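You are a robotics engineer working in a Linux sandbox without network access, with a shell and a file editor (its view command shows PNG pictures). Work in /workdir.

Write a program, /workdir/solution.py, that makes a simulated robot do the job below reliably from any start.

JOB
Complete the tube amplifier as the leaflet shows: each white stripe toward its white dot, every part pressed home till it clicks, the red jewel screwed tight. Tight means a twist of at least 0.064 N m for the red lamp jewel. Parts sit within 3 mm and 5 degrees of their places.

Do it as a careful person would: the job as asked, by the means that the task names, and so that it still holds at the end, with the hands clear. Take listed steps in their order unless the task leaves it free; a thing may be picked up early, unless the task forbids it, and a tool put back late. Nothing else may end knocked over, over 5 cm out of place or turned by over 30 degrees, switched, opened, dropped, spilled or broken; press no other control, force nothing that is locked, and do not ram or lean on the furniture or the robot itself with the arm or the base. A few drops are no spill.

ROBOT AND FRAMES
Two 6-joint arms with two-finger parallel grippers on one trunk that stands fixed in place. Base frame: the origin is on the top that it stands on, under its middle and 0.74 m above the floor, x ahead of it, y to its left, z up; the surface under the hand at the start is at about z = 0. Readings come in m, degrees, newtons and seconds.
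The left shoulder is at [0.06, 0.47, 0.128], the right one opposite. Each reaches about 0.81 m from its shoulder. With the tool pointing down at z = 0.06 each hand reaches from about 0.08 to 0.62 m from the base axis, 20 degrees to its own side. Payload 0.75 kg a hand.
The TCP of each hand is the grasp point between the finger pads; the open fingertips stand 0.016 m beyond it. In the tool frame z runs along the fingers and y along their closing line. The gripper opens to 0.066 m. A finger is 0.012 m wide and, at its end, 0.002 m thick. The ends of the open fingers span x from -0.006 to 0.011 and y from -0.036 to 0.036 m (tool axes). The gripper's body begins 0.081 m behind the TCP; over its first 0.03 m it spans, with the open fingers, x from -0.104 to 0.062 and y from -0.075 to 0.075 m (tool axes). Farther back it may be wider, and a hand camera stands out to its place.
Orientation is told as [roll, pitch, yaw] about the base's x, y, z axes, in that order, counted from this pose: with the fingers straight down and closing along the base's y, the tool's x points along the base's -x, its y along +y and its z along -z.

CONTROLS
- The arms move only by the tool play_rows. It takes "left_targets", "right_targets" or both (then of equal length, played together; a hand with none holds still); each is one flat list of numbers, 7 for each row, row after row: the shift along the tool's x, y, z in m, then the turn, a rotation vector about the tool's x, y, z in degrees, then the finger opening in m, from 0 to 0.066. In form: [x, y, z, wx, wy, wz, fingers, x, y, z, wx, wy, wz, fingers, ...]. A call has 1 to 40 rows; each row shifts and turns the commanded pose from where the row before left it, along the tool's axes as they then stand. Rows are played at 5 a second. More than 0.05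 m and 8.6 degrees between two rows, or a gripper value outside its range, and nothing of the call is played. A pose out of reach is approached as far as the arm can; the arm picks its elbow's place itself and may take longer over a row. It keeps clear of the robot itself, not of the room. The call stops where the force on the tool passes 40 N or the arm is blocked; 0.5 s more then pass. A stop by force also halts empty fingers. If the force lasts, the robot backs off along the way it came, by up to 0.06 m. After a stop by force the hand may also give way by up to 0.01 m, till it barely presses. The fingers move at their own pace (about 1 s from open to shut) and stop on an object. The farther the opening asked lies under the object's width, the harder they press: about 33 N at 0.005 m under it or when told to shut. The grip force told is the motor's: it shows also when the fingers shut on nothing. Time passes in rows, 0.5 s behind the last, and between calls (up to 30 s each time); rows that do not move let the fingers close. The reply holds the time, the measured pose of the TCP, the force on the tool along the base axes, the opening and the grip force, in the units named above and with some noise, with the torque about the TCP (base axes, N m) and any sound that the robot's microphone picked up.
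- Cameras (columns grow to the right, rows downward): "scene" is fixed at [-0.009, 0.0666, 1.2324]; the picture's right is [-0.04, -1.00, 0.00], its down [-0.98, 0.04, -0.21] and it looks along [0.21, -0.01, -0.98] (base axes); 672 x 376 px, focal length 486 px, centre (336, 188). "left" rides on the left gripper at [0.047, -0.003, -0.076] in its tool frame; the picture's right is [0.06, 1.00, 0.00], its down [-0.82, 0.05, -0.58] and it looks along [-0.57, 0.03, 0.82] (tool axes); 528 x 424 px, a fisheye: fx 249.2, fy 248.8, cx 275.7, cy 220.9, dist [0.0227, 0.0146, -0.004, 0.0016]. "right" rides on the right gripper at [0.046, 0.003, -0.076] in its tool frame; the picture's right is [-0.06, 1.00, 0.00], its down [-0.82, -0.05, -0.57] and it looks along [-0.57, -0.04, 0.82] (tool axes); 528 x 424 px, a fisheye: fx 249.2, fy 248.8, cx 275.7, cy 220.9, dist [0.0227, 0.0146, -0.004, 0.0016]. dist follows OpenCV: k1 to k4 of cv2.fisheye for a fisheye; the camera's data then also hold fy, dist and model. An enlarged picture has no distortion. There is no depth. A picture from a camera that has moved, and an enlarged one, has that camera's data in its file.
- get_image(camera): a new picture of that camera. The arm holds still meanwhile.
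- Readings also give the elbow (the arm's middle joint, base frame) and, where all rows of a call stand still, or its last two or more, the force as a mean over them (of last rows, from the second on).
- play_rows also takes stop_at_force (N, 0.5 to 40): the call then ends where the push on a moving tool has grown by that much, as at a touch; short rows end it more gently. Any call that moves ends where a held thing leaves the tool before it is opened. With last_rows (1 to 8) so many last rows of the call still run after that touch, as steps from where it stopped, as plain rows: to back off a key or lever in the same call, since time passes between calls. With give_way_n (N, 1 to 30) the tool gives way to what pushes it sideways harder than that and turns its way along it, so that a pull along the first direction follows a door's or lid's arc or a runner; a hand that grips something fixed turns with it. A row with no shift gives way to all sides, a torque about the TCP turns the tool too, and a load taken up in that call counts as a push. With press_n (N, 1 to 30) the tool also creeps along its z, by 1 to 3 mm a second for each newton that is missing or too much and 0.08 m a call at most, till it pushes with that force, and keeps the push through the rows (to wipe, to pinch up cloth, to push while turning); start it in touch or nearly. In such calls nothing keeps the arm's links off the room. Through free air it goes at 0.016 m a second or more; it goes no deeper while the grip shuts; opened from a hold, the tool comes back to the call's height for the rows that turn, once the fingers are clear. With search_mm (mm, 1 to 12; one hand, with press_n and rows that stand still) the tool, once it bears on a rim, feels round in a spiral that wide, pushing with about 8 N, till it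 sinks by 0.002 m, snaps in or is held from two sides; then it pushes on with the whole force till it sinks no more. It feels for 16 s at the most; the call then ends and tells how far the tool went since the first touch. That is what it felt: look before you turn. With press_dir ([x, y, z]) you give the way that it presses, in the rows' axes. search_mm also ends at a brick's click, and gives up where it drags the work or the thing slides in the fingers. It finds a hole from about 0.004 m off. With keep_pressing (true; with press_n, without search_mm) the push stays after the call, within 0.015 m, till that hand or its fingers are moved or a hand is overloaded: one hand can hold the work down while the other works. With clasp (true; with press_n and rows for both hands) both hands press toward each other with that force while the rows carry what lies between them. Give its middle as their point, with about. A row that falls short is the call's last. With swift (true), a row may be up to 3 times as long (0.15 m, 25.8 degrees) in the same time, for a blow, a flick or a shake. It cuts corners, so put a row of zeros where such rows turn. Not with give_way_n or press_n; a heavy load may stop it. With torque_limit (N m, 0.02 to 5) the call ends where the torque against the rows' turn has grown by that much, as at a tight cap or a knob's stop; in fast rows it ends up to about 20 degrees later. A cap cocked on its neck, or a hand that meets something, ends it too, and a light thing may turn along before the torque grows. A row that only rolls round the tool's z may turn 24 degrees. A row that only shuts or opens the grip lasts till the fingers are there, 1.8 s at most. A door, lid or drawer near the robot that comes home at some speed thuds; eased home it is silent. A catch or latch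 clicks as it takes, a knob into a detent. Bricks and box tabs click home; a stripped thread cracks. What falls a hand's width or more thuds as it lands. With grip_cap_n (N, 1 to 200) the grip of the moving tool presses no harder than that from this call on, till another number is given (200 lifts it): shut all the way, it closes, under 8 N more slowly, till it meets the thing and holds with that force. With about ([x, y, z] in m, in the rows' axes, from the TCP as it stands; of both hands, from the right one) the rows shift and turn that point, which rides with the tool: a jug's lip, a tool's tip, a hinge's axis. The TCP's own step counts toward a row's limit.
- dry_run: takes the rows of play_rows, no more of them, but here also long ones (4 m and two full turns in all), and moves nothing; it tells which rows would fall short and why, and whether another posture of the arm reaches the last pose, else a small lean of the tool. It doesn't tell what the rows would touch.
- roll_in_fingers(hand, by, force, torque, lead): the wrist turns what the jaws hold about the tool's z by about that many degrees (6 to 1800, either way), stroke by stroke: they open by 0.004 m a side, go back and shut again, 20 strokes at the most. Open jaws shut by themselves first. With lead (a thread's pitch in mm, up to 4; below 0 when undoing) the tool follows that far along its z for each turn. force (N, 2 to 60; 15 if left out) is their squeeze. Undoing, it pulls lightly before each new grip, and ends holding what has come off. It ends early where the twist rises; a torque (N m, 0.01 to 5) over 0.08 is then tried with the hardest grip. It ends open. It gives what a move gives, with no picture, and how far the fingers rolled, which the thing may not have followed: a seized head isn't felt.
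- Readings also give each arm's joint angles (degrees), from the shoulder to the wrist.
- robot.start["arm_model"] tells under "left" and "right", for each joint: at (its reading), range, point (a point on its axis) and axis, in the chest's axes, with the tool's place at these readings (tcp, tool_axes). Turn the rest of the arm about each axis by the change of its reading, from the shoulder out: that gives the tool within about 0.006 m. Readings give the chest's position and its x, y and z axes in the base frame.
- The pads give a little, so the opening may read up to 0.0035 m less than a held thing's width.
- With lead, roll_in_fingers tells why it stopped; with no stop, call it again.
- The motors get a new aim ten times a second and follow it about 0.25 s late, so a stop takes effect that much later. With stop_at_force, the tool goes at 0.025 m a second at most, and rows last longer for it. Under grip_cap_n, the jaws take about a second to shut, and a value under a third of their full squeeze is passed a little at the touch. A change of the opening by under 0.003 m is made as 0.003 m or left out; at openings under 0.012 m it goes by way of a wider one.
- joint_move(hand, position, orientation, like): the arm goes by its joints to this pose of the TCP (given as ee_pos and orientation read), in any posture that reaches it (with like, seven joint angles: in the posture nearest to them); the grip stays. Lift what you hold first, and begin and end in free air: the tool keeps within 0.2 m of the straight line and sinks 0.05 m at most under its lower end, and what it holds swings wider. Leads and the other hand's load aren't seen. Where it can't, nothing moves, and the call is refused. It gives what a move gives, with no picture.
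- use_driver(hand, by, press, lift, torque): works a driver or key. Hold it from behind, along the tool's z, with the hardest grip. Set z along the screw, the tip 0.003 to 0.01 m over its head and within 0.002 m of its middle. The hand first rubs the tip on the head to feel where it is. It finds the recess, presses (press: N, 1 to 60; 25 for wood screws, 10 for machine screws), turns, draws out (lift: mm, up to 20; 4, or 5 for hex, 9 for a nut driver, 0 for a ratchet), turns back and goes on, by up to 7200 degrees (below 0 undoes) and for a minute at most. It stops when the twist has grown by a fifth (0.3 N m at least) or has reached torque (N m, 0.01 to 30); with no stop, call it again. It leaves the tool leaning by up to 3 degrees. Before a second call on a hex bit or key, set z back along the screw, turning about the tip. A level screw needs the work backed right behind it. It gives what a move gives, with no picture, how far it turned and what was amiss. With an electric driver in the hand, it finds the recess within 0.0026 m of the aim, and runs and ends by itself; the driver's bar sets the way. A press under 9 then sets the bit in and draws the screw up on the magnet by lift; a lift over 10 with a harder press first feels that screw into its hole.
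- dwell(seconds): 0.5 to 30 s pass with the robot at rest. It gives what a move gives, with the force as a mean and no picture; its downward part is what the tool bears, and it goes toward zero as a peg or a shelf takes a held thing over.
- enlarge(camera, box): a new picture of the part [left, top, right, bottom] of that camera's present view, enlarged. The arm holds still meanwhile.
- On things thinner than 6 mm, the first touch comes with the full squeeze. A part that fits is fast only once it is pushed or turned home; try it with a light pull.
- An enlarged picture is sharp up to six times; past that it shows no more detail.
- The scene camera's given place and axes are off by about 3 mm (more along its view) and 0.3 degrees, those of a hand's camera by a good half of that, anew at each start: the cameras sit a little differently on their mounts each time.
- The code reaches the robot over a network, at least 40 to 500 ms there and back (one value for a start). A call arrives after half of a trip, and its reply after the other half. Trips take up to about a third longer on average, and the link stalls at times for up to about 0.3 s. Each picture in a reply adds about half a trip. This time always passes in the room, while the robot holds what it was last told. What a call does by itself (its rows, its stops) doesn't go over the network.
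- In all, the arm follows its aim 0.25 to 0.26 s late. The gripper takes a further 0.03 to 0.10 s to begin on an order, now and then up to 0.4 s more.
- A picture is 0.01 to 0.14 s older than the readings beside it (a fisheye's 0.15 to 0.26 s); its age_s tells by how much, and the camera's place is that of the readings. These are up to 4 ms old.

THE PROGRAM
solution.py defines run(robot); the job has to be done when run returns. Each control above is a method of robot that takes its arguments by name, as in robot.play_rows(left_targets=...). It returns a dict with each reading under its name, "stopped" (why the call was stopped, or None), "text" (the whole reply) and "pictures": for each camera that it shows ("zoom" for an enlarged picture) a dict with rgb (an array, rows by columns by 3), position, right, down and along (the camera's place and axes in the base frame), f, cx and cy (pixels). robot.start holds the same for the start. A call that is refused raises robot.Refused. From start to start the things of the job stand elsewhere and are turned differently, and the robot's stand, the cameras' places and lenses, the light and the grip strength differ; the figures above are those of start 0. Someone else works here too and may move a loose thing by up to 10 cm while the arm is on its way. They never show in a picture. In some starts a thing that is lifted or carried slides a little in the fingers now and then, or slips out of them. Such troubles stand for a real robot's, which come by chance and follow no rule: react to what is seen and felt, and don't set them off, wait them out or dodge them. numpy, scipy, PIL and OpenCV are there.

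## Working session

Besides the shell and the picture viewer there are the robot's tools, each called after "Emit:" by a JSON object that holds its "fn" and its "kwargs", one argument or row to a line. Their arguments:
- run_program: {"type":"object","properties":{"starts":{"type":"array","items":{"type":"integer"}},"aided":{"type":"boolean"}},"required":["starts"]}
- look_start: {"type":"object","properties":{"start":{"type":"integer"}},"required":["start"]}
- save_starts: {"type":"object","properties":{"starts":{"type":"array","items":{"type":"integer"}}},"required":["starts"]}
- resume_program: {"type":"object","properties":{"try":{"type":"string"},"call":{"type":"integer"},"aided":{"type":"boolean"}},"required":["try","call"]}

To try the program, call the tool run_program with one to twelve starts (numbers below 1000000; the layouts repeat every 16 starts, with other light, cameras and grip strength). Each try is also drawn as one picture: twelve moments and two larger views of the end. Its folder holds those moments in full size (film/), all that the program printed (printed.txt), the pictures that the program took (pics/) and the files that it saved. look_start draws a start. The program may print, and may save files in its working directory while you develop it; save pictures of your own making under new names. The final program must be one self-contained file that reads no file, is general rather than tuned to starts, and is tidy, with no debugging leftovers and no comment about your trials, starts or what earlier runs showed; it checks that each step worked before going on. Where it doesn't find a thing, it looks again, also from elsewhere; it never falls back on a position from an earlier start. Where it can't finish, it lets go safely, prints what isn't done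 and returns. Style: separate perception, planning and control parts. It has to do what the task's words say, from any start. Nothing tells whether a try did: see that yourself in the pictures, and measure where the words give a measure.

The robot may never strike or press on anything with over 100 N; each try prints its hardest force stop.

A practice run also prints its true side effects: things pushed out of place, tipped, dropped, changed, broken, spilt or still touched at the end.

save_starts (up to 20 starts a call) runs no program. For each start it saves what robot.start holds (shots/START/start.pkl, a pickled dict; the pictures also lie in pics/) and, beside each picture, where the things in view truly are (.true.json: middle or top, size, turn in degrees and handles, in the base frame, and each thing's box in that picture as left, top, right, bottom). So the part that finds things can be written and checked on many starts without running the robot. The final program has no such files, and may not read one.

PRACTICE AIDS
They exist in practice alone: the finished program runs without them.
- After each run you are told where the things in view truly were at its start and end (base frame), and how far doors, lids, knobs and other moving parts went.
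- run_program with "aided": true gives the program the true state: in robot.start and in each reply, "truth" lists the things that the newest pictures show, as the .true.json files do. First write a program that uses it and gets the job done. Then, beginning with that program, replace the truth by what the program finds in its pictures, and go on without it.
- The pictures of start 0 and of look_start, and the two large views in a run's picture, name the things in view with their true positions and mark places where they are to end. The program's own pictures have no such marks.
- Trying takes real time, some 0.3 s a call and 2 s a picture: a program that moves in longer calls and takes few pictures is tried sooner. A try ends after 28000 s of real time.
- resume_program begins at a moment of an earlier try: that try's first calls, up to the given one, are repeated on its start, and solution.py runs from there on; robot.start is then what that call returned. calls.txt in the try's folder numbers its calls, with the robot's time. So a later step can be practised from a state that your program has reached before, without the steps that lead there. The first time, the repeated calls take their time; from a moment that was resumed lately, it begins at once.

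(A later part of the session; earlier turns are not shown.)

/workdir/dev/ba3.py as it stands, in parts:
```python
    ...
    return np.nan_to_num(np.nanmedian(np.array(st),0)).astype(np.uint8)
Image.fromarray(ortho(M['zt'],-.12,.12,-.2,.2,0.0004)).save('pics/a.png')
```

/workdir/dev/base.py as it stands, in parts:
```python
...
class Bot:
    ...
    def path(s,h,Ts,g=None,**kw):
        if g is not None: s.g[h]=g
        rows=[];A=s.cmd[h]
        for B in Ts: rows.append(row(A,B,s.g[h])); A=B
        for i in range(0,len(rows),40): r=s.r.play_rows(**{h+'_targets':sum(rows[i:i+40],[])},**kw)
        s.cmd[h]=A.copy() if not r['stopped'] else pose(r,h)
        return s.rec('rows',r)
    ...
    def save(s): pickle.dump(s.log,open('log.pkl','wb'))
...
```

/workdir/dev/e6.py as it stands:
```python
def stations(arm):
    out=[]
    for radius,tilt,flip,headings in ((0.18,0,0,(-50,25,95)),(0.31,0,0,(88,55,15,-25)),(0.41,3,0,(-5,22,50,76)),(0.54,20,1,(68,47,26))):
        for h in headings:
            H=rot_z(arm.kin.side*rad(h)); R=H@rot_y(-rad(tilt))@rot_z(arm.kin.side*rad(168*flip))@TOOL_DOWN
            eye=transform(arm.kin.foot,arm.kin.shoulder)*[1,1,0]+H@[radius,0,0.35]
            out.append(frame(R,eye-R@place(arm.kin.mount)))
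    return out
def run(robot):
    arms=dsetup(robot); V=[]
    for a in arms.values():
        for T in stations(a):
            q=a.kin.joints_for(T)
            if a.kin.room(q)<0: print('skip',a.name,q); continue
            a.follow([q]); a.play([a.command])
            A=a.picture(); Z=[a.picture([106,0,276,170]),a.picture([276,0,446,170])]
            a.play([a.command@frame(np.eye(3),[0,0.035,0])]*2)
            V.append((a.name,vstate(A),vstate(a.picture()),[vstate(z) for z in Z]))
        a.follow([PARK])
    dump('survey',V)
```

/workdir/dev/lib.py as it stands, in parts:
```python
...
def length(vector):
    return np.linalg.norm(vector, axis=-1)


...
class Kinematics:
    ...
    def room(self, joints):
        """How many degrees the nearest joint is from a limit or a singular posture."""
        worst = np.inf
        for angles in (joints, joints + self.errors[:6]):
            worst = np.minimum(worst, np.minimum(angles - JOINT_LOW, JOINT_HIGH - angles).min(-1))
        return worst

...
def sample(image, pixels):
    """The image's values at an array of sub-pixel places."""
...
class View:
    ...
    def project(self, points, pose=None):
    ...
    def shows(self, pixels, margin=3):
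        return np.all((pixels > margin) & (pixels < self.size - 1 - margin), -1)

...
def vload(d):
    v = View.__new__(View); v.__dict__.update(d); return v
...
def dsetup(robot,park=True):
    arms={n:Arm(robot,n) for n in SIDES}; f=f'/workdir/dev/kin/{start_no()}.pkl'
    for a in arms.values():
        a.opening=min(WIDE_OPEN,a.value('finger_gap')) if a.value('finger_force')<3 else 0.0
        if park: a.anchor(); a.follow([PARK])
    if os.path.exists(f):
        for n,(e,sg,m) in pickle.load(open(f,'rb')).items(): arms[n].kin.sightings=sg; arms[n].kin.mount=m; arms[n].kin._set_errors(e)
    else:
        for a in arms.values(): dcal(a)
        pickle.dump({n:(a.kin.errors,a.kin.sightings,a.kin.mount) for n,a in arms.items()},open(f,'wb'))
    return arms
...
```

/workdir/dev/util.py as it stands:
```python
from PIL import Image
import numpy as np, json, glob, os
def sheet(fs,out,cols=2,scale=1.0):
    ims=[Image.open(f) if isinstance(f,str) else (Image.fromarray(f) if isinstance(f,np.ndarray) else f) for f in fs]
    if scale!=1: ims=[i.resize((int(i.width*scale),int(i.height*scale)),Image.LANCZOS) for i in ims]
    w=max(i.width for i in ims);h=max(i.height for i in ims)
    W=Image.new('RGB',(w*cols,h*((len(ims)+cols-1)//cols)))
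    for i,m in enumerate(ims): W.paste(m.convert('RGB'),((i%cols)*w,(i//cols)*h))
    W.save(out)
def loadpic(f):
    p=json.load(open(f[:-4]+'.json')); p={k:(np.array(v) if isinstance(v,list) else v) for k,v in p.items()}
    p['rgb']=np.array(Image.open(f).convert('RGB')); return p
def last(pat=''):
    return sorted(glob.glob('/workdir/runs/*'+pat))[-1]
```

Emit:
{"fn": "run_program", "kwargs": {
  "starts": [0,1,2,3,5,6,7,8]
}}

```text
start 0: the program ran to its end; ended at 272 s after 249 calls; force stops 0; side effects: none; picture: runs/013_start0/film.png
truly, at the start (base frame, m): amplifier chassis middle [0.347, 0.13, 0.069], turned -90.0 degrees; small tube middle [0.173, 0.185, 0.01], turned 176.0 degrees; small tube middle [0.423, -0.124, 0.019], turned 173.0 degrees; small tube middle [0.39, -0.264, 0.019], turned -166.0 degrees; blue capacitor middle [0.167, 0.306, 0.016], turned 72.0 degrees; blue capacitor middle [0.213, 0.445, 0.025], turned -9.0 degrees; brown rectifier tube middle [0.196, 0.585, 0.017], turned 96.0 degrees; black power tube middle [0.335, 0.375, 0.058], turned -113.0 degrees; black power tube middle [0.398, 0.461, 0.024], turned -62.0 degrees; black power tube middle [0.375, 0.527, 0.025], turned 114.0 degrees; black power tube middle [0.287, 0.508, 0.024], turned -22.0 degrees; tube shield middle [0.171, -0.059, 0.013], turned -14.0 degrees; tube shield middle [0.3, -0.185, 0.04], turned -78.0 degrees; tube shield middle [0.251, -0.204, 0.022], turned -39.0 degrees; pointer knob middle [0.163, -0.112, 0.01], turned 112.0 degrees; pointer knob middle [0.094, -0.193, 0.01], turned 91.0 degrees
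truly, at the end (base frame, m): amplifier chassis middle [0.347, 0.13, 0.069], turned -90.0 degrees; small tube middle [0.173, 0.185, 0.01], turned 176.0 degrees; small tube middle [0.423, -0.124, 0.019], turned 173.0 degrees; small tube middle [0.39, -0.264, 0.019], turned -166.0 degrees; blue capacitor middle [0.167, 0.306, 0.016], turned 72.0 degrees; blue capacitor middle [0.213, 0.445, 0.025], turned -9.0 degrees; brown rectifier tube middle [0.196, 0.585, 0.017], turned 96.0 degrees; black power tube middle [0.335, 0.375, 0.058], turned -113.0 degrees; black power tube middle [0.398, 0.461, 0.024], turned -62.0 degrees; black power tube middle [0.375, 0.527, 0.025], turned 114.0 degrees; black power tube middle [0.287, 0.508, 0.024], turned -22.0 degrees; tube shield middle [0.171, -0.059, 0.013], turned -14.0 degrees; tube shield middle [0.3, -0.185, 0.04], turned -78.0 degrees; tube shield middle [0.251, -0.204, 0.022], turned -39.0 degrees; pointer knob middle [0.163, -0.112, 0.01], turned 112.0 degrees; pointer knob middle [0.094, -0.193, 0.01], turned 91.0 degrees

start 1: the program ran to its end; ended at 270 s after 249 calls; force stops 0; side effects: none; picture: runs/013_start1/film.png
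truly, at the start (base frame, m): amplifier chassis middle [0.347, 0.13, 0.069], turned -90.0 degrees; small tube middle [0.154, -0.001, 0.01], turned 29.0 degrees; small tube middle [0.461, -0.264, 0.019], turned 165.0 degrees; small tube middle [0.176, -0.305, 0.01], turned -159.0 degrees; blue capacitor middle [0.145, 0.293, 0.016], turned -52.0 degrees; blue capacitor middle [0.383, 0.465, 0.025], turned 167.0 degrees; brown rectifier tube middle [0.46, 0.472, 0.026], turned -72.0 degrees; black power tube middle [0.335, 0.375, 0.058], turned -113.0 degrees; black power tube middle [0.51, 0.38, 0.015], turned 176.0 degrees; black power tube middle [0.404, 0.519, 0.024], turned -93.0 degrees; black power tube middle [0.523, 0.142, 0.015], turned -177.0 degrees; tube shield middle [0.197, 0.064, 0.022], turned 139.0 degrees; tube shield middle [0.3, -0.185, 0.04], turned -78.0 degrees; tube shield middle [0.149, -0.262, 0.013], turned 94.0 degrees; pointer knob middle [0.131, -0.123, 0.01], turned -88.0 degrees; pointer knob middle [0.419, -0.155, 0.019], turned -22.0 degrees
truly, at the end (base frame, m): amplifier chassis middle [0.347, 0.13, 0.069], turned -90.0 degrees; small tube middle [0.154, -0.001, 0.01], turned 29.0 degrees; small tube middle [0.461, -0.264, 0.019], turned 165.0 degrees; small tube middle [0.176, -0.305, 0.01], turned -159.0 degrees; blue capacitor middle [0.145, 0.293, 0.016], turned -52.0 degrees; blue capacitor middle [0.383, 0.465, 0.025], turned 167.0 degrees; brown rectifier tube middle [0.46, 0.472, 0.026], turned -72.0 degrees; black power tube middle [0.335, 0.375, 0.058], turned -113.0 degrees; black power tube middle [0.51, 0.38, 0.015], turned 176.0 degrees; black power tube middle [0.404, 0.519, 0.024], turned -93.0 degrees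; black power tube middle [0.523, 0.142, 0.015], turned -177.0 degrees; tube shield middle [0.197, 0.064, 0.022], turned 139.0 degrees; tube shield middle [0.3, -0.185, 0.04], turned -78.0 degrees; tube shield middle [0.149, -0.262, 0.013], turned 94.0 degrees; pointer knob middle [0.131, -0.123, 0.01], turned -88.0 degrees; pointer knob middle [0.419, -0.155, 0.019], turned -22.0 degrees

start 2: the program ran to its end; ended at 270 s after 252 calls; force stops 0; side effects: none; picture: runs/013_start2/film.png
truly, at the start (base frame, m): amplifier chassis middle [0.347, 0.03, 0.069], turned -90.0 degrees; small tube middle [0.139, -0.239, 0.01], turned 180.0 degrees; small tube middle [0.264, -0.382, 0.019], turned -93.0 degrees; small tube middle [0.189, -0.422, 0.01], turned -85.0 degrees; blue capacitor middle [0.174, 0.138, 0.02], turned 127.0 degrees; blue capacitor middle [0.41, 0.42, 0.025], turned -3.0 degrees; brown rectifier tube middle [0.293, 0.396, 0.026], turned -178.0 degrees; black power tube middle [0.335, 0.275, 0.058], turned -113.0 degrees; black power tube middle [0.384, 0.348, 0.024], turned 7.0 degrees; black power tube middle [0.52, 0.216, 0.015], turned -46.0 degrees; black power tube middle [0.146, 0.326, 0.015], turned 108.0 degrees; tube shield middle [0.18, 0.037, 0.018], turned -30.0 degrees; tube shield middle [0.3, -0.285, 0.04], turned -78.0 degrees; tube shield middle [0.467, -0.358, 0.022], turned 133.0 degrees; pointer knob middle [0.146, -0.141, 0.01], turned 123.0 degrees; pointer knob middle [0.4, -0.279, 0.019], turned -78.0 degrees
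truly, at the end (base frame, m): amplifier chassis middle [0.347, 0.03, 0.069], turned -90.0 degrees; small tube middle [0.139, -0.239, 0.01], turned 180.0 degrees; small tube middle [0.264, -0.382, 0.019], turned -93.0 degrees; small tube middle [0.189, -0.422, 0.01], turned -85.0 degrees; blue capacitor middle [0.174, 0.138, 0.02], turned 127.0 degrees; blue capacitor middle [0.41, 0.42, 0.025], turned -3.0 degrees; brown rectifier tube middle [0.293, 0.396, 0.026], turned -178.0 degrees; black power tube middle [0.335, 0.275, 0.058], turned -113.0 degrees; black power tube middle [0.384, 0.348, 0.024], turned 7.0 degrees; black power tube middle [0.52, 0.216, 0.015], turned -46.0 degrees; black power tube middle [0.146, 0.326, 0.015], turned 108.0 degrees; tube shield middle [0.18, 0.037, 0.018], turned -30.0 degrees; tube shield middle [0.3, -0.285, 0.04], turned -78.0 degrees; tube shield middle [0.467, -0.358, 0.022], turned 133.0 degrees; pointer knob middle [0.146, -0.141, 0.01], turned 123.0 degrees; pointer knob middle [0.4, -0.279, 0.019], turned -78.0 degrees

start 3: the program ran to its end; ended at 256 s after 252 calls; force stops 0; side effects: none; picture: runs/013_start3/film.png
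truly, at the start (base frame, m): amplifier chassis middle [0.347, -0.07, 0.069], turned -90.0 degrees; small tube middle [0.165, -0.194, 0.01], turned 64.0 degrees; small tube middle [0.457, -0.434, 0.019], turned -95.0 degrees; small tube middle [0.209, -0.533, 0.01], turned 43.0 degrees; blue capacitor middle [0.197, 0.17, 0.025], turned 57.0 degrees; blue capacitor middle [0.245, 0.245, 0.045], turned -97.0 degrees; brown rectifier tube middle [0.142, 0.307, 0.017], turned -140.0 degrees; black power tube middle [0.335, 0.175, 0.058], turned -113.0 degrees; black power tube middle [0.4, 0.324, 0.024], turned -91.0 degrees; black power tube middle [0.313, 0.279, 0.025], turned -137.0 degrees; black power tube middle [0.228, 0.433, 0.015], turned -104.0 degrees; tube shield middle [0.179, -0.042, 0.019], turned 82.0 degrees; tube shield middle [0.3, -0.385, 0.04], turned -78.0 degrees; tube shield middle [0.276, -0.432, 0.022], turned 154.0 degrees; pointer knob middle [0.127, -0.268, 0.01], turned -34.0 degrees; pointer knob middle [0.581, -0.145, 0.01], turned -45.0 degrees
truly, at the end (base frame, m): amplifier chassis middle [0.347, -0.07, 0.069], turned -90.0 degrees; small tube middle [0.165, -0.194, 0.01], turned 64.0 degrees; small tube middle [0.457, -0.434, 0.019], turned -95.0 degrees; small tube middle [0.209, -0.533, 0.01], turned 43.0 degrees; blue capacitor middle [0.197, 0.17, 0.025], turned 57.0 degrees; blue capacitor middle [0.245, 0.245, 0.045], turned -97.0 degrees; brown rectifier tube middle [0.142, 0.307, 0.017], turned -140.0 degrees; black power tube middle [0.335, 0.175, 0.058], turned -113.0 degrees; black power tube middle [0.4, 0.324, 0.024], turned -91.0 degrees; black power tube middle [0.313, 0.279, 0.025], turned -137.0 degrees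; black power tube middle [0.228, 0.433, 0.015], turned -104.0 degrees; tube shield middle [0.179, -0.042, 0.019], turned 82.0 degrees; tube shield middle [0.3, -0.385, 0.04], turned -78.0 degrees; tube shield middle [0.276, -0.432, 0.022], turned 154.0 degrees; pointer knob middle [0.127, -0.268, 0.01], turned -34.0 degrees; pointer knob middle [0.581, -0.145, 0.01], turned -45.0 degrees

start 5: the program ran to its end; ended at 261 s after 252 calls; force stops 0; side effects: none; picture: runs/013_start5/film.png
truly, at the start (base frame, m): amplifier chassis middle [0.347, 0.03, 0.069], turned -90.0 degrees; small tube middle [0.261, -0.174, 0.019], turned 63.0 degrees; small tube middle [0.235, -0.447, 0.01], turned 145.0 degrees; small tube middle [0.293, -0.342, 0.019], turned 144.0 degrees; blue capacitor middle [0.119, 0.211, 0.016], turned -44.0 degrees; blue capacitor middle [0.422, 0.372, 0.025], turned 48.0 degrees; brown rectifier tube middle [0.263, 0.376, 0.027], turned -92.0 degrees; black power tube middle [0.335, 0.275, 0.058], turned -113.0 degrees; black power tube middle [0.508, 0.108, 0.02], turned 43.0 degrees; black power tube middle [0.137, 0.29, 0.015], turned -149.0 degrees; black power tube middle [0.527, 0.274, 0.015], turned 87.0 degrees; tube shield middle [0.122, -0.027, 0.013], turned 149.0 degrees; tube shield middle [0.3, -0.285, 0.04], turned -78.0 degrees; tube shield middle [0.454, -0.358, 0.022], turned -55.0 degrees; pointer knob middle [0.105, -0.11, 0.01], turned 113.0 degrees; pointer knob middle [0.404, -0.259, 0.019], turned 165.0 degrees
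truly, at the end (base frame, m): amplifier chassis middle [0.347, 0.03, 0.069], turned -90.0 degrees; small tube middle [0.261, -0.174, 0.019], turned 63.0 degrees; small tube middle [0.235, -0.447, 0.01], turned 145.0 degrees; small tube middle [0.293, -0.342, 0.019], turned 144.0 degrees; blue capacitor middle [0.119, 0.211, 0.016], turned -44.0 degrees; blue capacitor middle [0.422, 0.372, 0.025], turned 48.0 degrees; brown rectifier tube middle [0.263, 0.376, 0.027], turned -92.0 degrees; black power tube middle [0.335, 0.275, 0.058], turned -113.0 degrees; black power tube middle [0.508, 0.108, 0.02], turned 43.0 degrees; black power tube middle [0.137, 0.29, 0.015], turned -149.0 degrees; black power tube middle [0.527, 0.274, 0.015], turned 87.0 degrees; tube shield middle [0.122, -0.027, 0.013], turned 149.0 degrees; tube shield middle [0.3, -0.285, 0.04], turned -78.0 degrees; tube shield middle [0.454, -0.358, 0.022], turned -55.0 degrees; pointer knob middle [0.105, -0.11, 0.01], turned 113.0 degrees; pointer knob middle [0.404, -0.259, 0.019], turned 165.0 degrees

start 6: the program ran to its end; ended at 203 s after 252 calls; force stops 0; side effects: none; picture: runs/013_start6/film.png
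truly, at the start (base frame, m): amplifier chassis middle [0.344, 0.031, 0.069], turned -90.0 degrees; small tube middle [0.211, -0.187, 0.019], turned -46.0 degrees; small tube middle [0.139, -0.346, 0.01], turned -147.0 degrees; small tube middle [0.416, -0.382, 0.019], turned 53.0 degrees; blue capacitor middle [0.165, 0.246, 0.016], turned 41.0 degrees; blue capacitor middle [0.388, 0.36, 0.025], turned 118.0 degrees; brown rectifier tube middle [0.173, 0.342, 0.023], turned -131.0 degrees; black power tube middle [0.332, 0.276, 0.058], turned -113.0 degrees; black power tube middle [0.289, 0.389, 0.024], turned -179.0 degrees; black power tube middle [0.446, 0.325, 0.024], turned -103.0 degrees; black power tube middle [0.535, 0.023, 0.015], turned -164.0 degrees; tube shield middle [0.19, -0.005, 0.022], turned -101.0 degrees; tube shield middle [0.298, -0.284, 0.04], turned -78.0 degrees; tube shield middle [0.417, -0.243, 0.022], turned -10.0 degrees; pointer knob middle [0.219, -0.256, 0.019], turned -50.0 degrees; pointer knob middle [0.184, -0.348, 0.015], turned 130.0 degrees
truly, at the end (base frame, m): amplifier chassis middle [0.344, 0.031, 0.069], turned -90.0 degrees; small tube middle [0.211, -0.187, 0.019], turned -46.0 degrees; small tube middle [0.139, -0.346, 0.01], turned -147.0 degrees; small tube middle [0.416, -0.382, 0.019], turned 53.0 degrees; blue capacitor middle [0.165, 0.246, 0.016], turned 41.0 degrees; blue capacitor middle [0.388, 0.36, 0.025], turned 118.0 degrees; brown rectifier tube middle [0.173, 0.342, 0.023], turned -131.0 degrees; black power tube middle [0.332, 0.276, 0.058], turned -113.0 degrees; black power tube middle [0.289, 0.389, 0.024], turned -179.0 degrees; black power tube middle [0.446, 0.325, 0.024], turned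 -103.0 degrees; black power tube middle [0.535, 0.023, 0.015], turned -164.0 degrees; tube shield middle [0.19, -0.005, 0.022], turned -101.0 degrees; tube shield middle [0.298, -0.284, 0.04], turned -78.0 degrees; tube shield middle [0.417, -0.243, 0.022], turned -10.0 degrees; pointer knob middle [0.219, -0.256, 0.019], turned -50.0 degrees; pointer knob middle [0.184, -0.348, 0.015], turned 130.0 degrees

start 7: the program ran to its end; ended at 220 s after 249 calls; force stops 0; side effects: none; picture: runs/013_start7/film.png
truly, at the start (base frame, m): amplifier chassis middle [0.347, 0.13, 0.069], turned -90.0 degrees; small tube middle [0.137, -0.012, 0.01], turned -25.0 degrees; small tube middle [0.405, -0.214, 0.02], turned 179.0 degrees; blue capacitor middle [0.173, 0.321, 0.016], turned 100.0 degrees; blue capacitor middle [0.449, 0.507, 0.025], turned 48.0 degrees; brown rectifier tube middle [0.185, 0.591, 0.017], turned -154.0 degrees; black power tube middle [0.335, 0.375, 0.058], turned -113.0 degrees; black power tube middle [0.447, 0.433, 0.024], turned 77.0 degrees; black power tube middle [0.209, 0.444, 0.024], turned 168.0 degrees; black power tube middle [0.534, 0.187, 0.015], turned 63.0 degrees; tube shield middle [0.215, 0.09, 0.022], turned -5.0 degrees; tube shield middle [0.3, -0.185, 0.04], turned -78.0 degrees; tube shield middle [0.406, -0.263, 0.022], turned -5.0 degrees; pointer knob middle [0.28, -0.119, 0.019], turned -145.0 degrees; pointer knob middle [0.138, -0.267, 0.01], turned -75.0 degrees; pointer knob middle [0.469, -0.232, 0.019], turned 19.0 degrees
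truly, at the end (base frame, m): amplifier chassis middle [0.347, 0.13, 0.069], turned -90.0 degrees; small tube middle [0.137, -0.012, 0.01], turned -25.0 degrees; small tube middle [0.498, -0.019, 0.01], turned -34.0 degrees; small tube middle [0.405, -0.214, 0.02], turned 179.0 degrees; blue capacitor middle [0.173, 0.321, 0.016], turned 100.0 degrees; blue capacitor middle [0.449, 0.507, 0.025], turned 48.0 degrees; brown rectifier tube middle [0.185, 0.591, 0.017], turned -154.0 degrees; black power tube middle [0.335, 0.375, 0.058], turned -113.0 degrees; black power tube middle [0.447, 0.433, 0.024], turned 77.0 degrees; black power tube middle [0.209, 0.444, 0.024], turned 168.0 degrees; black power tube middle [0.534, 0.187, 0.015], turned 63.0 degrees; tube shield middle [0.215, 0.09, 0.022], turned -5.0 degrees; tube shield middle [0.3, -0.185, 0.04], turned -78.0 degrees; tube shield middle [0.406, -0.263, 0.022], turned -5.0 degrees; pointer knob middle [0.28, -0.119, 0.019], turned -145.0 degrees; pointer knob middle [0.138, -0.267, 0.01], turned -75.0 degrees

start 8: the program ran to its end; ended at 206 s after 252 calls; force stops 0; side effects: none; picture: runs/013_start8/film.png
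truly, at the start (base frame, m): amplifier chassis middle [0.347, -0.07, 0.069], turned -90.0 degrees; small tube middle [0.371, -0.336, 0.019], turned -35.0 degrees; small tube middle [0.467, -0.281, 0.019], turned 141.0 degrees; small tube middle [0.252, -0.438, 0.019], turned -144.0 degrees; blue capacitor middle [0.284, 0.158, 0.025], turned -25.0 degrees; blue capacitor middle [0.157, 0.302, 0.016], turned 111.0 degrees; brown rectifier tube middle [0.333, 0.308, 0.065], turned -113.0 degrees; black power tube middle [0.335, 0.175, 0.058], turned -113.0 degrees; black power tube middle [0.537, 0.13, 0.015], turned 75.0 degrees; black power tube middle [0.558, 0.245, 0.015], turned -25.0 degrees; black power tube middle [0.337, 0.239, 0.058], turned -173.0 degrees; tube shield middle [0.202, -0.24, 0.022], turned -81.0 degrees; tube shield middle [0.3, -0.385, 0.04], turned -78.0 degrees; tube shield middle [0.187, -0.555, 0.013], turned -94.0 degrees; pointer knob middle [0.275, -0.313, 0.019], turned 178.0 degrees; pointer knob middle [0.426, -0.429, 0.019], turned -90.0 degrees
truly, at the end (base frame, m): amplifier chassis middle [0.347, -0.07, 0.069], turned -90.0 degrees; small tube middle [0.371, -0.336, 0.019], turned -35.0 degrees; small tube middle [0.467, -0.281, 0.019], turned 141.0 degrees; small tube middle [0.252, -0.438, 0.019], turned -144.0 degrees; blue capacitor middle [0.284, 0.158, 0.025], turned -25.0 degrees; blue capacitor middle [0.157, 0.302, 0.016], turned 111.0 degrees; brown rectifier tube middle [0.333, 0.308, 0.065], turned -113.0 degrees; black power tube middle [0.335, 0.175, 0.058], turned -113.0 degrees; black power tube middle [0.537, 0.13, 0.015], turned 75.0 degrees; black power tube middle [0.558, 0.245, 0.015], turned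 -25.0 degrees; black power tube middle [0.337, 0.239, 0.058], turned -173.0 degrees; tube shield middle [0.202, -0.24, 0.022], turned -81.0 degrees; tube shield middle [0.3, -0.385, 0.04], turned -78.0 degrees; tube shield middle [0.187, -0.555, 0.013], turned -94.0 degrees; pointer knob middle [0.275, -0.313, 0.019], turned 178.0 degrees; pointer knob middle [0.426, -0.429, 0.019], turned -90.0 degrees
```

Emit:
{"fn": "run_program", "kwargs": {
  "starts": [4,9,10,11,12,13,14,15]
}}

```text
start 4: the program ran to its end; ended at 155 s after 202 calls; force stops 0; side effects: none; picture: runs/014_start4/film.png
truly, at the start (base frame, m): amplifier chassis middle [0.347, 0.13, 0.069], turned -90.0 degrees; small tube middle [0.197, 0.127, 0.019], turned 25.0 degrees; small tube middle [0.208, -0.343, 0.01], turned 7.0 degrees; small tube middle [0.466, -0.254, 0.019], turned 142.0 degrees; blue capacitor middle [0.231, 0.346, 0.025], turned 73.0 degrees; blue capacitor middle [0.459, 0.453, 0.025], turned 100.0 degrees; brown rectifier tube middle [0.517, 0.292, 0.017], turned -137.0 degrees; black power tube middle [0.335, 0.375, 0.058], turned -113.0 degrees; black power tube middle [0.527, 0.37, 0.015], turned -31.0 degrees; black power tube middle [0.409, 0.444, 0.024], turned 18.0 degrees; black power tube middle [0.56, 0.193, 0.015], turned -84.0 degrees; tube shield middle [0.155, -0.131, 0.013], turned 76.0 degrees; tube shield middle [0.3, -0.185, 0.04], turned -78.0 degrees; tube shield middle [0.319, -0.244, 0.022], turned -87.0 degrees; pointer knob middle [0.384, -0.135, 0.019], turned -61.0 degrees; pointer knob middle [0.152, -0.291, 0.01], turned 70.0 degrees
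truly, at the end (base frame, m): amplifier chassis middle [0.347, 0.13, 0.069], turned -90.0 degrees; small tube middle [0.197, 0.127, 0.019], turned 25.0 degrees; small tube middle [0.208, -0.343, 0.01], turned 7.0 degrees; small tube middle [0.466, -0.254, 0.019], turned 142.0 degrees; blue capacitor middle [0.231, 0.346, 0.025], turned 73.0 degrees; blue capacitor middle [0.459, 0.453, 0.025], turned 100.0 degrees; brown rectifier tube middle [0.517, 0.292, 0.017], turned -137.0 degrees; black power tube middle [0.335, 0.375, 0.058], turned -113.0 degrees; black power tube middle [0.527, 0.37, 0.015], turned -31.0 degrees; black power tube middle [0.409, 0.444, 0.024], turned 18.0 degrees; black power tube middle [0.56, 0.193, 0.015], turned -84.0 degrees; tube shield middle [0.155, -0.131, 0.013], turned 76.0 degrees; tube shield middle [0.3, -0.185, 0.04], turned -78.0 degrees; tube shield middle [0.319, -0.244, 0.022], turned -87.0 degrees; pointer knob middle [0.384, -0.135, 0.019], turned -61.0 degrees; pointer knob middle [0.152, -0.291, 0.01], turned 70.0 degrees

start 9: the program ran to its end; ended at 272 s after 252 calls; force stops 0; side effects: none; picture: runs/014_start9/film.png
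truly, at the start (base frame, m): amplifier chassis middle [0.347, 0.03, 0.069], turned -90.0 degrees; small tube middle [0.142, -0.118, 0.01], turned -165.0 degrees; small tube middle [0.429, -0.283, 0.019], turned 160.0 degrees; small tube middle [0.14, -0.365, 0.01], turned 155.0 degrees; blue capacitor middle [0.154, 0.319, 0.016], turned 117.0 degrees; blue capacitor middle [0.389, 0.416, 0.025], turned 13.0 degrees; brown rectifier tube middle [0.275, 0.394, 0.026], turned 146.0 degrees; black power tube middle [0.335, 0.275, 0.058], turned -113.0 degrees; black power tube middle [0.409, 0.343, 0.025], turned 93.0 degrees; black power tube middle [0.514, 0.369, 0.016], turned 12.0 degrees; black power tube middle [0.175, 0.365, 0.021], turned -132.0 degrees; tube shield middle [0.209, -0.178, 0.022], turned 140.0 degrees; tube shield middle [0.3, -0.285, 0.04], turned -78.0 degrees; tube shield middle [0.416, -0.185, 0.022], turned -5.0 degrees; pointer knob middle [0.046, -0.121, 0.01], turned 82.0 degrees; pointer knob middle [0.472, -0.212, 0.019], turned 127.0 degrees
truly, at the end (base frame, m): amplifier chassis middle [0.347, 0.03, 0.069], turned -90.0 degrees; small tube middle [0.142, -0.118, 0.01], turned -165.0 degrees; small tube middle [0.429, -0.283, 0.019], turned 160.0 degrees; small tube middle [0.14, -0.365, 0.01], turned 155.0 degrees; blue capacitor middle [0.154, 0.319, 0.016], turned 117.0 degrees; blue capacitor middle [0.389, 0.416, 0.025], turned 13.0 degrees; brown rectifier tube middle [0.275, 0.394, 0.026], turned 146.0 degrees; black power tube middle [0.335, 0.275, 0.058], turned -113.0 degrees; black power tube middle [0.409, 0.343, 0.025], turned 93.0 degrees; black power tube middle [0.514, 0.369, 0.016], turned 12.0 degrees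; black power tube middle [0.175, 0.365, 0.021], turned -132.0 degrees; tube shield middle [0.209, -0.178, 0.022], turned 140.0 degrees; tube shield middle [0.3, -0.285, 0.04], turned -78.0 degrees; tube shield middle [0.416, -0.185, 0.022], turned -5.0 degrees; pointer knob middle [0.046, -0.121, 0.01], turned 82.0 degrees; pointer knob middle [0.472, -0.212, 0.019], turned 127.0 degrees

start 10: the program ran to its end; ended at 298 s after 252 calls; force stops 0; side effects: none; picture: runs/014_start10/film.png
truly, at the start (base frame, m): amplifier chassis middle [0.347, -0.02, 0.069], turned -90.0 degrees; small tube middle [0.211, -0.135, 0.019], turned -32.0 degrees; small tube middle [0.41, -0.27, 0.019], turned -41.0 degrees; small tube middle [0.253, -0.353, 0.019], turned 16.0 degrees; blue capacitor middle [0.154, 0.134, 0.016], turned -98.0 degrees; blue capacitor middle [0.375, 0.348, 0.025], turned 161.0 degrees; brown rectifier tube middle [0.147, 0.341, 0.017], turned 146.0 degrees; black power tube middle [0.335, 0.225, 0.058], turned -113.0 degrees; black power tube middle [0.528, 0.228, 0.015], turned 79.0 degrees; black power tube middle [0.221, 0.461, 0.015], turned 162.0 degrees; black power tube middle [0.52, 0.061, 0.015], turned 3.0 degrees; tube shield middle [0.151, -0.228, 0.013], turned -104.0 degrees; tube shield middle [0.3, -0.335, 0.04], turned -78.0 degrees; tube shield middle [0.43, -0.414, 0.022], turned 136.0 degrees; pointer knob middle [0.204, -0.196, 0.019], turned -17.0 degrees; pointer knob middle [0.301, -0.381, 0.019], turned 11.0 degrees
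truly, at the end (base frame, m): amplifier chassis middle [0.347, -0.02, 0.069], turned -90.0 degrees; small tube middle [0.211, -0.135, 0.019], turned -32.0 degrees; small tube middle [0.41, -0.27, 0.019], turned -41.0 degrees; small tube middle [0.253, -0.353, 0.019], turned 16.0 degrees; blue capacitor middle [0.154, 0.134, 0.016], turned -98.0 degrees; blue capacitor middle [0.375, 0.348, 0.025], turned 161.0 degrees; brown rectifier tube middle [0.147, 0.341, 0.017], turned 146.0 degrees; black power tube middle [0.335, 0.225, 0.058], turned -113.0 degrees; black power tube middle [0.528, 0.228, 0.015], turned 79.0 degrees; black power tube middle [0.221, 0.461, 0.015], turned 162.0 degrees; black power tube middle [0.52, 0.061, 0.015], turned 3.0 degrees; tube shield middle [0.151, -0.228, 0.013], turned -104.0 degrees; tube shield middle [0.3, -0.335, 0.04], turned -78.0 degrees; tube shield middle [0.43, -0.414, 0.022], turned 136.0 degrees; pointer knob middle [0.204, -0.196, 0.019], turned -17.0 degrees; pointer knob middle [0.301, -0.381, 0.019], turned 11.0 degrees

start 11: the program ran to its end; ended at 235 s after 252 calls; force stops 0; side effects: none; picture: runs/014_start11/film.png
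truly, at the start (base frame, m): amplifier chassis middle [0.347, 0.03, 0.069], turned -90.0 degrees; small tube middle [0.176, -0.278, 0.015], turned -130.0 degrees; small tube middle [0.228, -0.415, 0.01], turned -116.0 degrees; small tube middle [0.437, -0.191, 0.019], turned -12.0 degrees; blue capacitor middle [0.083, 0.244, 0.016], turned -151.0 degrees; blue capacitor middle [0.159, 0.368, 0.016], turned -90.0 degrees; brown rectifier tube middle [0.214, 0.486, 0.021], turned 173.0 degrees; black power tube middle [0.335, 0.275, 0.058], turned -113.0 degrees; black power tube middle [0.304, 0.437, 0.024], turned 164.0 degrees; black power tube middle [0.523, 0.285, 0.015], turned 9.0 degrees; black power tube middle [0.507, 0.154, 0.015], turned 168.0 degrees; tube shield middle [0.143, -0.202, 0.013], turned -166.0 degrees; tube shield middle [0.3, -0.285, 0.04], turned -78.0 degrees; tube shield middle [0.271, -0.333, 0.022], turned -178.0 degrees; pointer knob middle [0.322, -0.232, 0.019], turned -151.0 degrees; pointer knob middle [0.047, -0.293, 0.01], turned 139.0 degrees
truly, at the end (base frame, m): amplifier chassis middle [0.347, 0.03, 0.069], turned -90.0 degrees; small tube middle [0.176, -0.278, 0.015], turned -130.0 degrees; small tube middle [0.228, -0.415, 0.01], turned -116.0 degrees; small tube middle [0.437, -0.191, 0.019], turned -12.0 degrees; blue capacitor middle [0.083, 0.244, 0.016], turned -151.0 degrees; blue capacitor middle [0.159, 0.368, 0.016], turned -90.0 degrees; brown rectifier tube middle [0.214, 0.486, 0.021], turned 173.0 degrees; black power tube middle [0.335, 0.275, 0.058], turned -113.0 degrees; black power tube middle [0.304, 0.437, 0.024], turned 164.0 degrees; black power tube middle [0.523, 0.285, 0.015], turned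 9.0 degrees; black power tube middle [0.507, 0.154, 0.015], turned 168.0 degrees; tube shield middle [0.143, -0.202, 0.013], turned -166.0 degrees; tube shield middle [0.3, -0.285, 0.04], turned -78.0 degrees; tube shield middle [0.271, -0.333, 0.022], turned -178.0 degrees; pointer knob middle [0.322, -0.232, 0.019], turned -151.0 degrees; pointer knob middle [0.047, -0.293, 0.01], turned 139.0 degrees

start 12: the program ran to its end; ended at 231 s after 252 calls; force stops 0; side effects: none; picture: runs/014_start12/film.png
truly, at the start (base frame, m): amplifier chassis middle [0.347, 0.03, 0.069], turned -90.0 degrees; small tube middle [0.14, -0.14, 0.01], turned -110.0 degrees; small tube middle [0.239, -0.422, 0.01], turned -90.0 degrees; small tube middle [0.399, -0.286, 0.019], turned -141.0 degrees; blue capacitor middle [0.178, 0.186, 0.022], turned -175.0 degrees; blue capacitor middle [0.498, 0.237, 0.02], turned -49.0 degrees; brown rectifier tube middle [0.392, 0.31, 0.034], turned -85.0 degrees; black power tube middle [0.335, 0.275, 0.058], turned -113.0 degrees; black power tube middle [0.145, 0.342, 0.015], turned -98.0 degrees; black power tube middle [0.371, 0.403, 0.024], turned -33.0 degrees; black power tube middle [0.524, 0.119, 0.015], turned 105.0 degrees; tube shield middle [0.147, -0.063, 0.013], turned 7.0 degrees; tube shield middle [0.3, -0.285, 0.04], turned -78.0 degrees; tube shield middle [0.437, -0.207, 0.022], turned 153.0 degrees; pointer knob middle [0.261, -0.229, 0.019], turned -90.0 degrees; pointer knob middle [0.369, -0.381, 0.019], turned -83.0 degrees
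truly, at the end (base frame, m): amplifier chassis middle [0.347, 0.03, 0.069], turned -90.0 degrees; small tube middle [0.14, -0.14, 0.01], turned -110.0 degrees; small tube middle [0.239, -0.422, 0.01], turned -90.0 degrees; small tube middle [0.399, -0.286, 0.019], turned -141.0 degrees; blue capacitor middle [0.178, 0.186, 0.022], turned -175.0 degrees; blue capacitor middle [0.498, 0.237, 0.02], turned -49.0 degrees; brown rectifier tube middle [0.392, 0.31, 0.034], turned -85.0 degrees; black power tube middle [0.335, 0.275, 0.058], turned -113.0 degrees; black power tube middle [0.145, 0.342, 0.015], turned -98.0 degrees; black power tube middle [0.371, 0.403, 0.024], turned -33.0 degrees; black power tube middle [0.524, 0.119, 0.015], turned 105.0 degrees; tube shield middle [0.147, -0.063, 0.013], turned 7.0 degrees; tube shield middle [0.3, -0.285, 0.04], turned -78.0 degrees; tube shield middle [0.437, -0.207, 0.022], turned 153.0 degrees; pointer knob middle [0.261, -0.229, 0.019], turned -90.0 degrees; pointer knob middle [0.369, -0.381, 0.019], turned -83.0 degrees

start 13: the program ran to its end; ended at 212 s after 252 calls; force stops 0; side effects: none; picture: runs/014_start13/film.png
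truly, at the start (base frame, m): amplifier chassis middle [0.347, 0.08, 0.069], turned -90.0 degrees; small tube middle [0.256, -0.178, 0.019], turned -49.0 degrees; small tube middle [0.435, -0.316, 0.019], turned 84.0 degrees; small tube middle [0.201, -0.38, 0.01], turned 172.0 degrees; blue capacitor middle [0.277, 0.324, 0.025], turned 176.0 degrees; blue capacitor middle [0.449, 0.45, 0.025], turned -19.0 degrees; brown rectifier tube middle [0.388, 0.414, 0.026], turned 39.0 degrees; black power tube middle [0.335, 0.325, 0.058], turned -113.0 degrees; black power tube middle [0.214, 0.546, 0.015], turned 167.0 degrees; black power tube middle [0.491, 0.291, 0.021], turned -53.0 degrees; black power tube middle [0.487, 0.392, 0.021], turned 66.0 degrees; tube shield middle [0.173, -0.219, 0.018], turned 63.0 degrees; tube shield middle [0.3, -0.235, 0.04], turned -78.0 degrees; tube shield middle [0.259, -0.311, 0.022], turned -17.0 degrees; pointer knob middle [0.128, -0.106, 0.01], turned -123.0 degrees; pointer knob middle [0.418, -0.229, 0.019], turned 23.0 degrees
truly, at the end (base frame, m): amplifier chassis middle [0.347, 0.08, 0.069], turned -90.0 degrees; small tube middle [0.256, -0.178, 0.019], turned -49.0 degrees; small tube middle [0.435, -0.316, 0.019], turned 84.0 degrees; small tube middle [0.201, -0.38, 0.01], turned 172.0 degrees; blue capacitor middle [0.277, 0.324, 0.025], turned 176.0 degrees; blue capacitor middle [0.449, 0.45, 0.025], turned -19.0 degrees; brown rectifier tube middle [0.388, 0.414, 0.026], turned 39.0 degrees; black power tube middle [0.335, 0.325, 0.058], turned -113.0 degrees; black power tube middle [0.214, 0.546, 0.015], turned 167.0 degrees; black power tube middle [0.491, 0.291, 0.021], turned -53.0 degrees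; black power tube middle [0.487, 0.392, 0.021], turned 66.0 degrees; tube shield middle [0.173, -0.219, 0.018], turned 63.0 degrees; tube shield middle [0.3, -0.235, 0.04], turned -78.0 degrees; tube shield middle [0.259, -0.311, 0.022], turned -17.0 degrees; pointer knob middle [0.128, -0.106, 0.01], turned -123.0 degrees; pointer knob middle [0.418, -0.229, 0.019], turned 23.0 degrees

start 14: the program ran to its end; ended at 201 s after 252 calls; force stops 0; side effects: none; picture: runs/014_start14/film.png
truly, at the start (base frame, m): amplifier chassis middle [0.347, 0.03, 0.069], turned -90.0 degrees; small tube middle [0.175, 0.06, 0.01], turned -156.0 degrees; small tube middle [0.369, -0.311, 0.019], turned 143.0 degrees; small tube middle [0.249, -0.379, 0.019], turned 99.0 degrees; blue capacitor middle [0.182, 0.098, 0.022], turned -83.0 degrees; blue capacitor middle [0.561, 0.309, 0.016], turned -45.0 degrees; brown rectifier tube middle [0.216, 0.498, 0.017], turned 161.0 degrees; black power tube middle [0.335, 0.275, 0.058], turned -113.0 degrees; black power tube middle [0.17, 0.318, 0.019], turned 149.0 degrees; black power tube middle [0.129, 0.318, 0.015], turned 138.0 degrees; black power tube middle [0.526, 0.061, 0.015], turned -30.0 degrees; tube shield middle [0.26, -0.236, 0.022], turned -38.0 degrees; tube shield middle [0.3, -0.285, 0.04], turned -78.0 degrees; tube shield middle [0.359, -0.371, 0.022], turned 97.0 degrees; pointer knob middle [0.185, -0.155, 0.015], turned -143.0 degrees; pointer knob middle [0.093, -0.314, 0.01], turned -116.0 degrees
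truly, at the end (base frame, m): amplifier chassis middle [0.347, 0.03, 0.069], turned -90.0 degrees; small tube middle [0.175, 0.06, 0.01], turned -156.0 degrees; small tube middle [0.369, -0.311, 0.019], turned 143.0 degrees; small tube middle [0.249, -0.379, 0.019], turned 99.0 degrees; blue capacitor middle [0.182, 0.098, 0.022], turned -83.0 degrees; blue capacitor middle [0.561, 0.309, 0.016], turned -45.0 degrees; brown rectifier tube middle [0.216, 0.498, 0.017], turned 161.0 degrees; black power tube middle [0.335, 0.275, 0.058], turned -113.0 degrees; black power tube middle [0.17, 0.318, 0.019], turned 149.0 degrees; black power tube middle [0.129, 0.318, 0.015], turned 138.0 degrees; black power tube middle [0.526, 0.061, 0.015], turned -30.0 degrees; tube shield middle [0.26, -0.236, 0.022], turned -38.0 degrees; tube shield middle [0.3, -0.285, 0.04], turned -78.0 degrees; tube shield middle [0.359, -0.371, 0.022], turned 97.0 degrees; pointer knob middle [0.185, -0.155, 0.015], turned -143.0 degrees; pointer knob middle [0.093, -0.314, 0.01], turned -116.0 degrees

start 15: the program ran to its end; ended at 213 s after 249 calls; force stops 0; side effects: none; picture: runs/014_start15/film.png
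truly, at the start (base frame, m): amplifier chassis middle [0.347, 0.13, 0.069], turned -90.0 degrees; small tube middle [0.203, -0.132, 0.019], turned -169.0 degrees; small tube middle [0.245, -0.214, 0.019], turned 82.0 degrees; small tube middle [0.101, -0.176, 0.01], turned -38.0 degrees; blue capacitor middle [0.113, 0.257, 0.016], turned 25.0 degrees; blue capacitor middle [0.532, 0.347, 0.016], turned 82.0 degrees; brown rectifier tube middle [0.465, 0.42, 0.026], turned 72.0 degrees; black power tube middle [0.335, 0.375, 0.058], turned -113.0 degrees; black power tube middle [0.21, 0.634, 0.015], turned -82.0 degrees; black power tube middle [0.445, 0.48, 0.024], turned -145.0 degrees; black power tube middle [0.535, 0.07, 0.015], turned -21.0 degrees; tube shield middle [0.325, -0.103, 0.022], turned -118.0 degrees; tube shield middle [0.3, -0.185, 0.04], turned -78.0 degrees; tube shield middle [0.425, -0.166, 0.022], turned 167.0 degrees; pointer knob middle [0.207, 0.004, 0.019], turned -58.0 degrees; pointer knob middle [0.072, -0.277, 0.01], turned -11.0 degrees
truly, at the end (base frame, m): amplifier chassis middle [0.347, 0.13, 0.069], turned -90.0 degrees; small tube middle [0.203, -0.132, 0.019], turned -169.0 degrees; small tube middle [0.245, -0.214, 0.019], turned 82.0 degrees; small tube middle [0.101, -0.176, 0.01], turned -38.0 degrees; blue capacitor middle [0.113, 0.257, 0.016], turned 25.0 degrees; blue capacitor middle [0.532, 0.347, 0.016], turned 82.0 degrees; brown rectifier tube middle [0.465, 0.42, 0.026], turned 72.0 degrees; black power tube middle [0.335, 0.375, 0.058], turned -113.0 degrees; black power tube middle [0.21, 0.634, 0.015], turned -82.0 degrees; black power tube middle [0.445, 0.48, 0.024], turned -145.0 degrees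; black power tube middle [0.535, 0.07, 0.015], turned -21.0 degrees; tube shield middle [0.325, -0.103, 0.022], turned -118.0 degrees; tube shield middle [0.3, -0.185, 0.04], turned -78.0 degrees; tube shield middle [0.425, -0.166, 0.022], turned 167.0 degrees; pointer knob middle [0.207, 0.004, 0.019], turned -58.0 degrees; pointer knob middle [0.072, -0.277, 0.01], turned -11.0 degrees
```

```bash
cd /workdir; mkdir -p data; for s in $(seq 0 15); do cp $(ls runs/01[34]_start$s/survey.pkl) data/survey$s.pkl; done; df -h /workdir | tail -1; du -sh runs data
cat > dev/data.py <<'E'
import sys,json,glob; sys.path.insert(0,'/workdir/dev')
from lib import *
from util import *
def survey(s):
    D=pickle.load(open(f'/workdir/data/survey{s}.pkl','rb'))
    return [vload(z) for d in D for z in d[3]],[(vload(d[1]),vload(d[2])) for d in D]
def truth(s):
    T={}
    for f in glob.glob(f'/workdir/shots/{s%16}/pics/*.true.json'):
        for x in json.load(open(f))['things']: T[(x['name'],tuple(x['centre']))]=x
    C=np.array([x for x in T.values() if 'chassis' in x['name']][0]['centre'])*[1,1,0]
    return [(x['name'],np.array(x['centre'])-C,x['yaw'],x['tilt']) for x in T.values() if 'chassis' not in x['name']],C
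def mosaic(Z,z=0.012,res=0.001,X=(0.32,-0.36),Y=(0.75,-0.75)):
    xs=np.arange(X[0],X[1],-res); ys=np.arange(Y[0],Y[1],-res)
    P=np.stack([*np.meshgrid(xs,ys,indexing='ij'),np.full((len(xs),len(ys)),z)],-1)
    out=np.zeros((len(xs),len(ys),3),np.uint8); best=np.full(out.shape[:2],9.); n=np.zeros(out.shape[:2],int)
    for v in Z:
        px=v.project(P); ok=v.shows(px); d=length((P-v.eye)[...,:2]); n+=ok; ok&=d<best
        out[ok]=sample(v.rgb,px[ok]); best[ok]=d[ok]
    return out,n
E
python3 - <<'E'
import sys; sys.path.insert(0,'/workdir/dev')
from data import *
Z,F=survey(7); m,n=mosaic(Z); print(Z[0].focal,Z[0].size,Z[0].centre)
sheet([m,np.repeat((np.minimum(n,6)*40).astype(np.uint8)[...,None],3,2)[::2,::2]],'pics/a.png',1)
Image.open('pics/a.png').crop((0,0,1500,1020)).save('pics/a.png')
E
```

```text
/dev/vda        252G  5.0G   77G   7% /
2.4G	runs
1.3G	data
[420.9 420.9] [528 528] [498.9 614.6]
```

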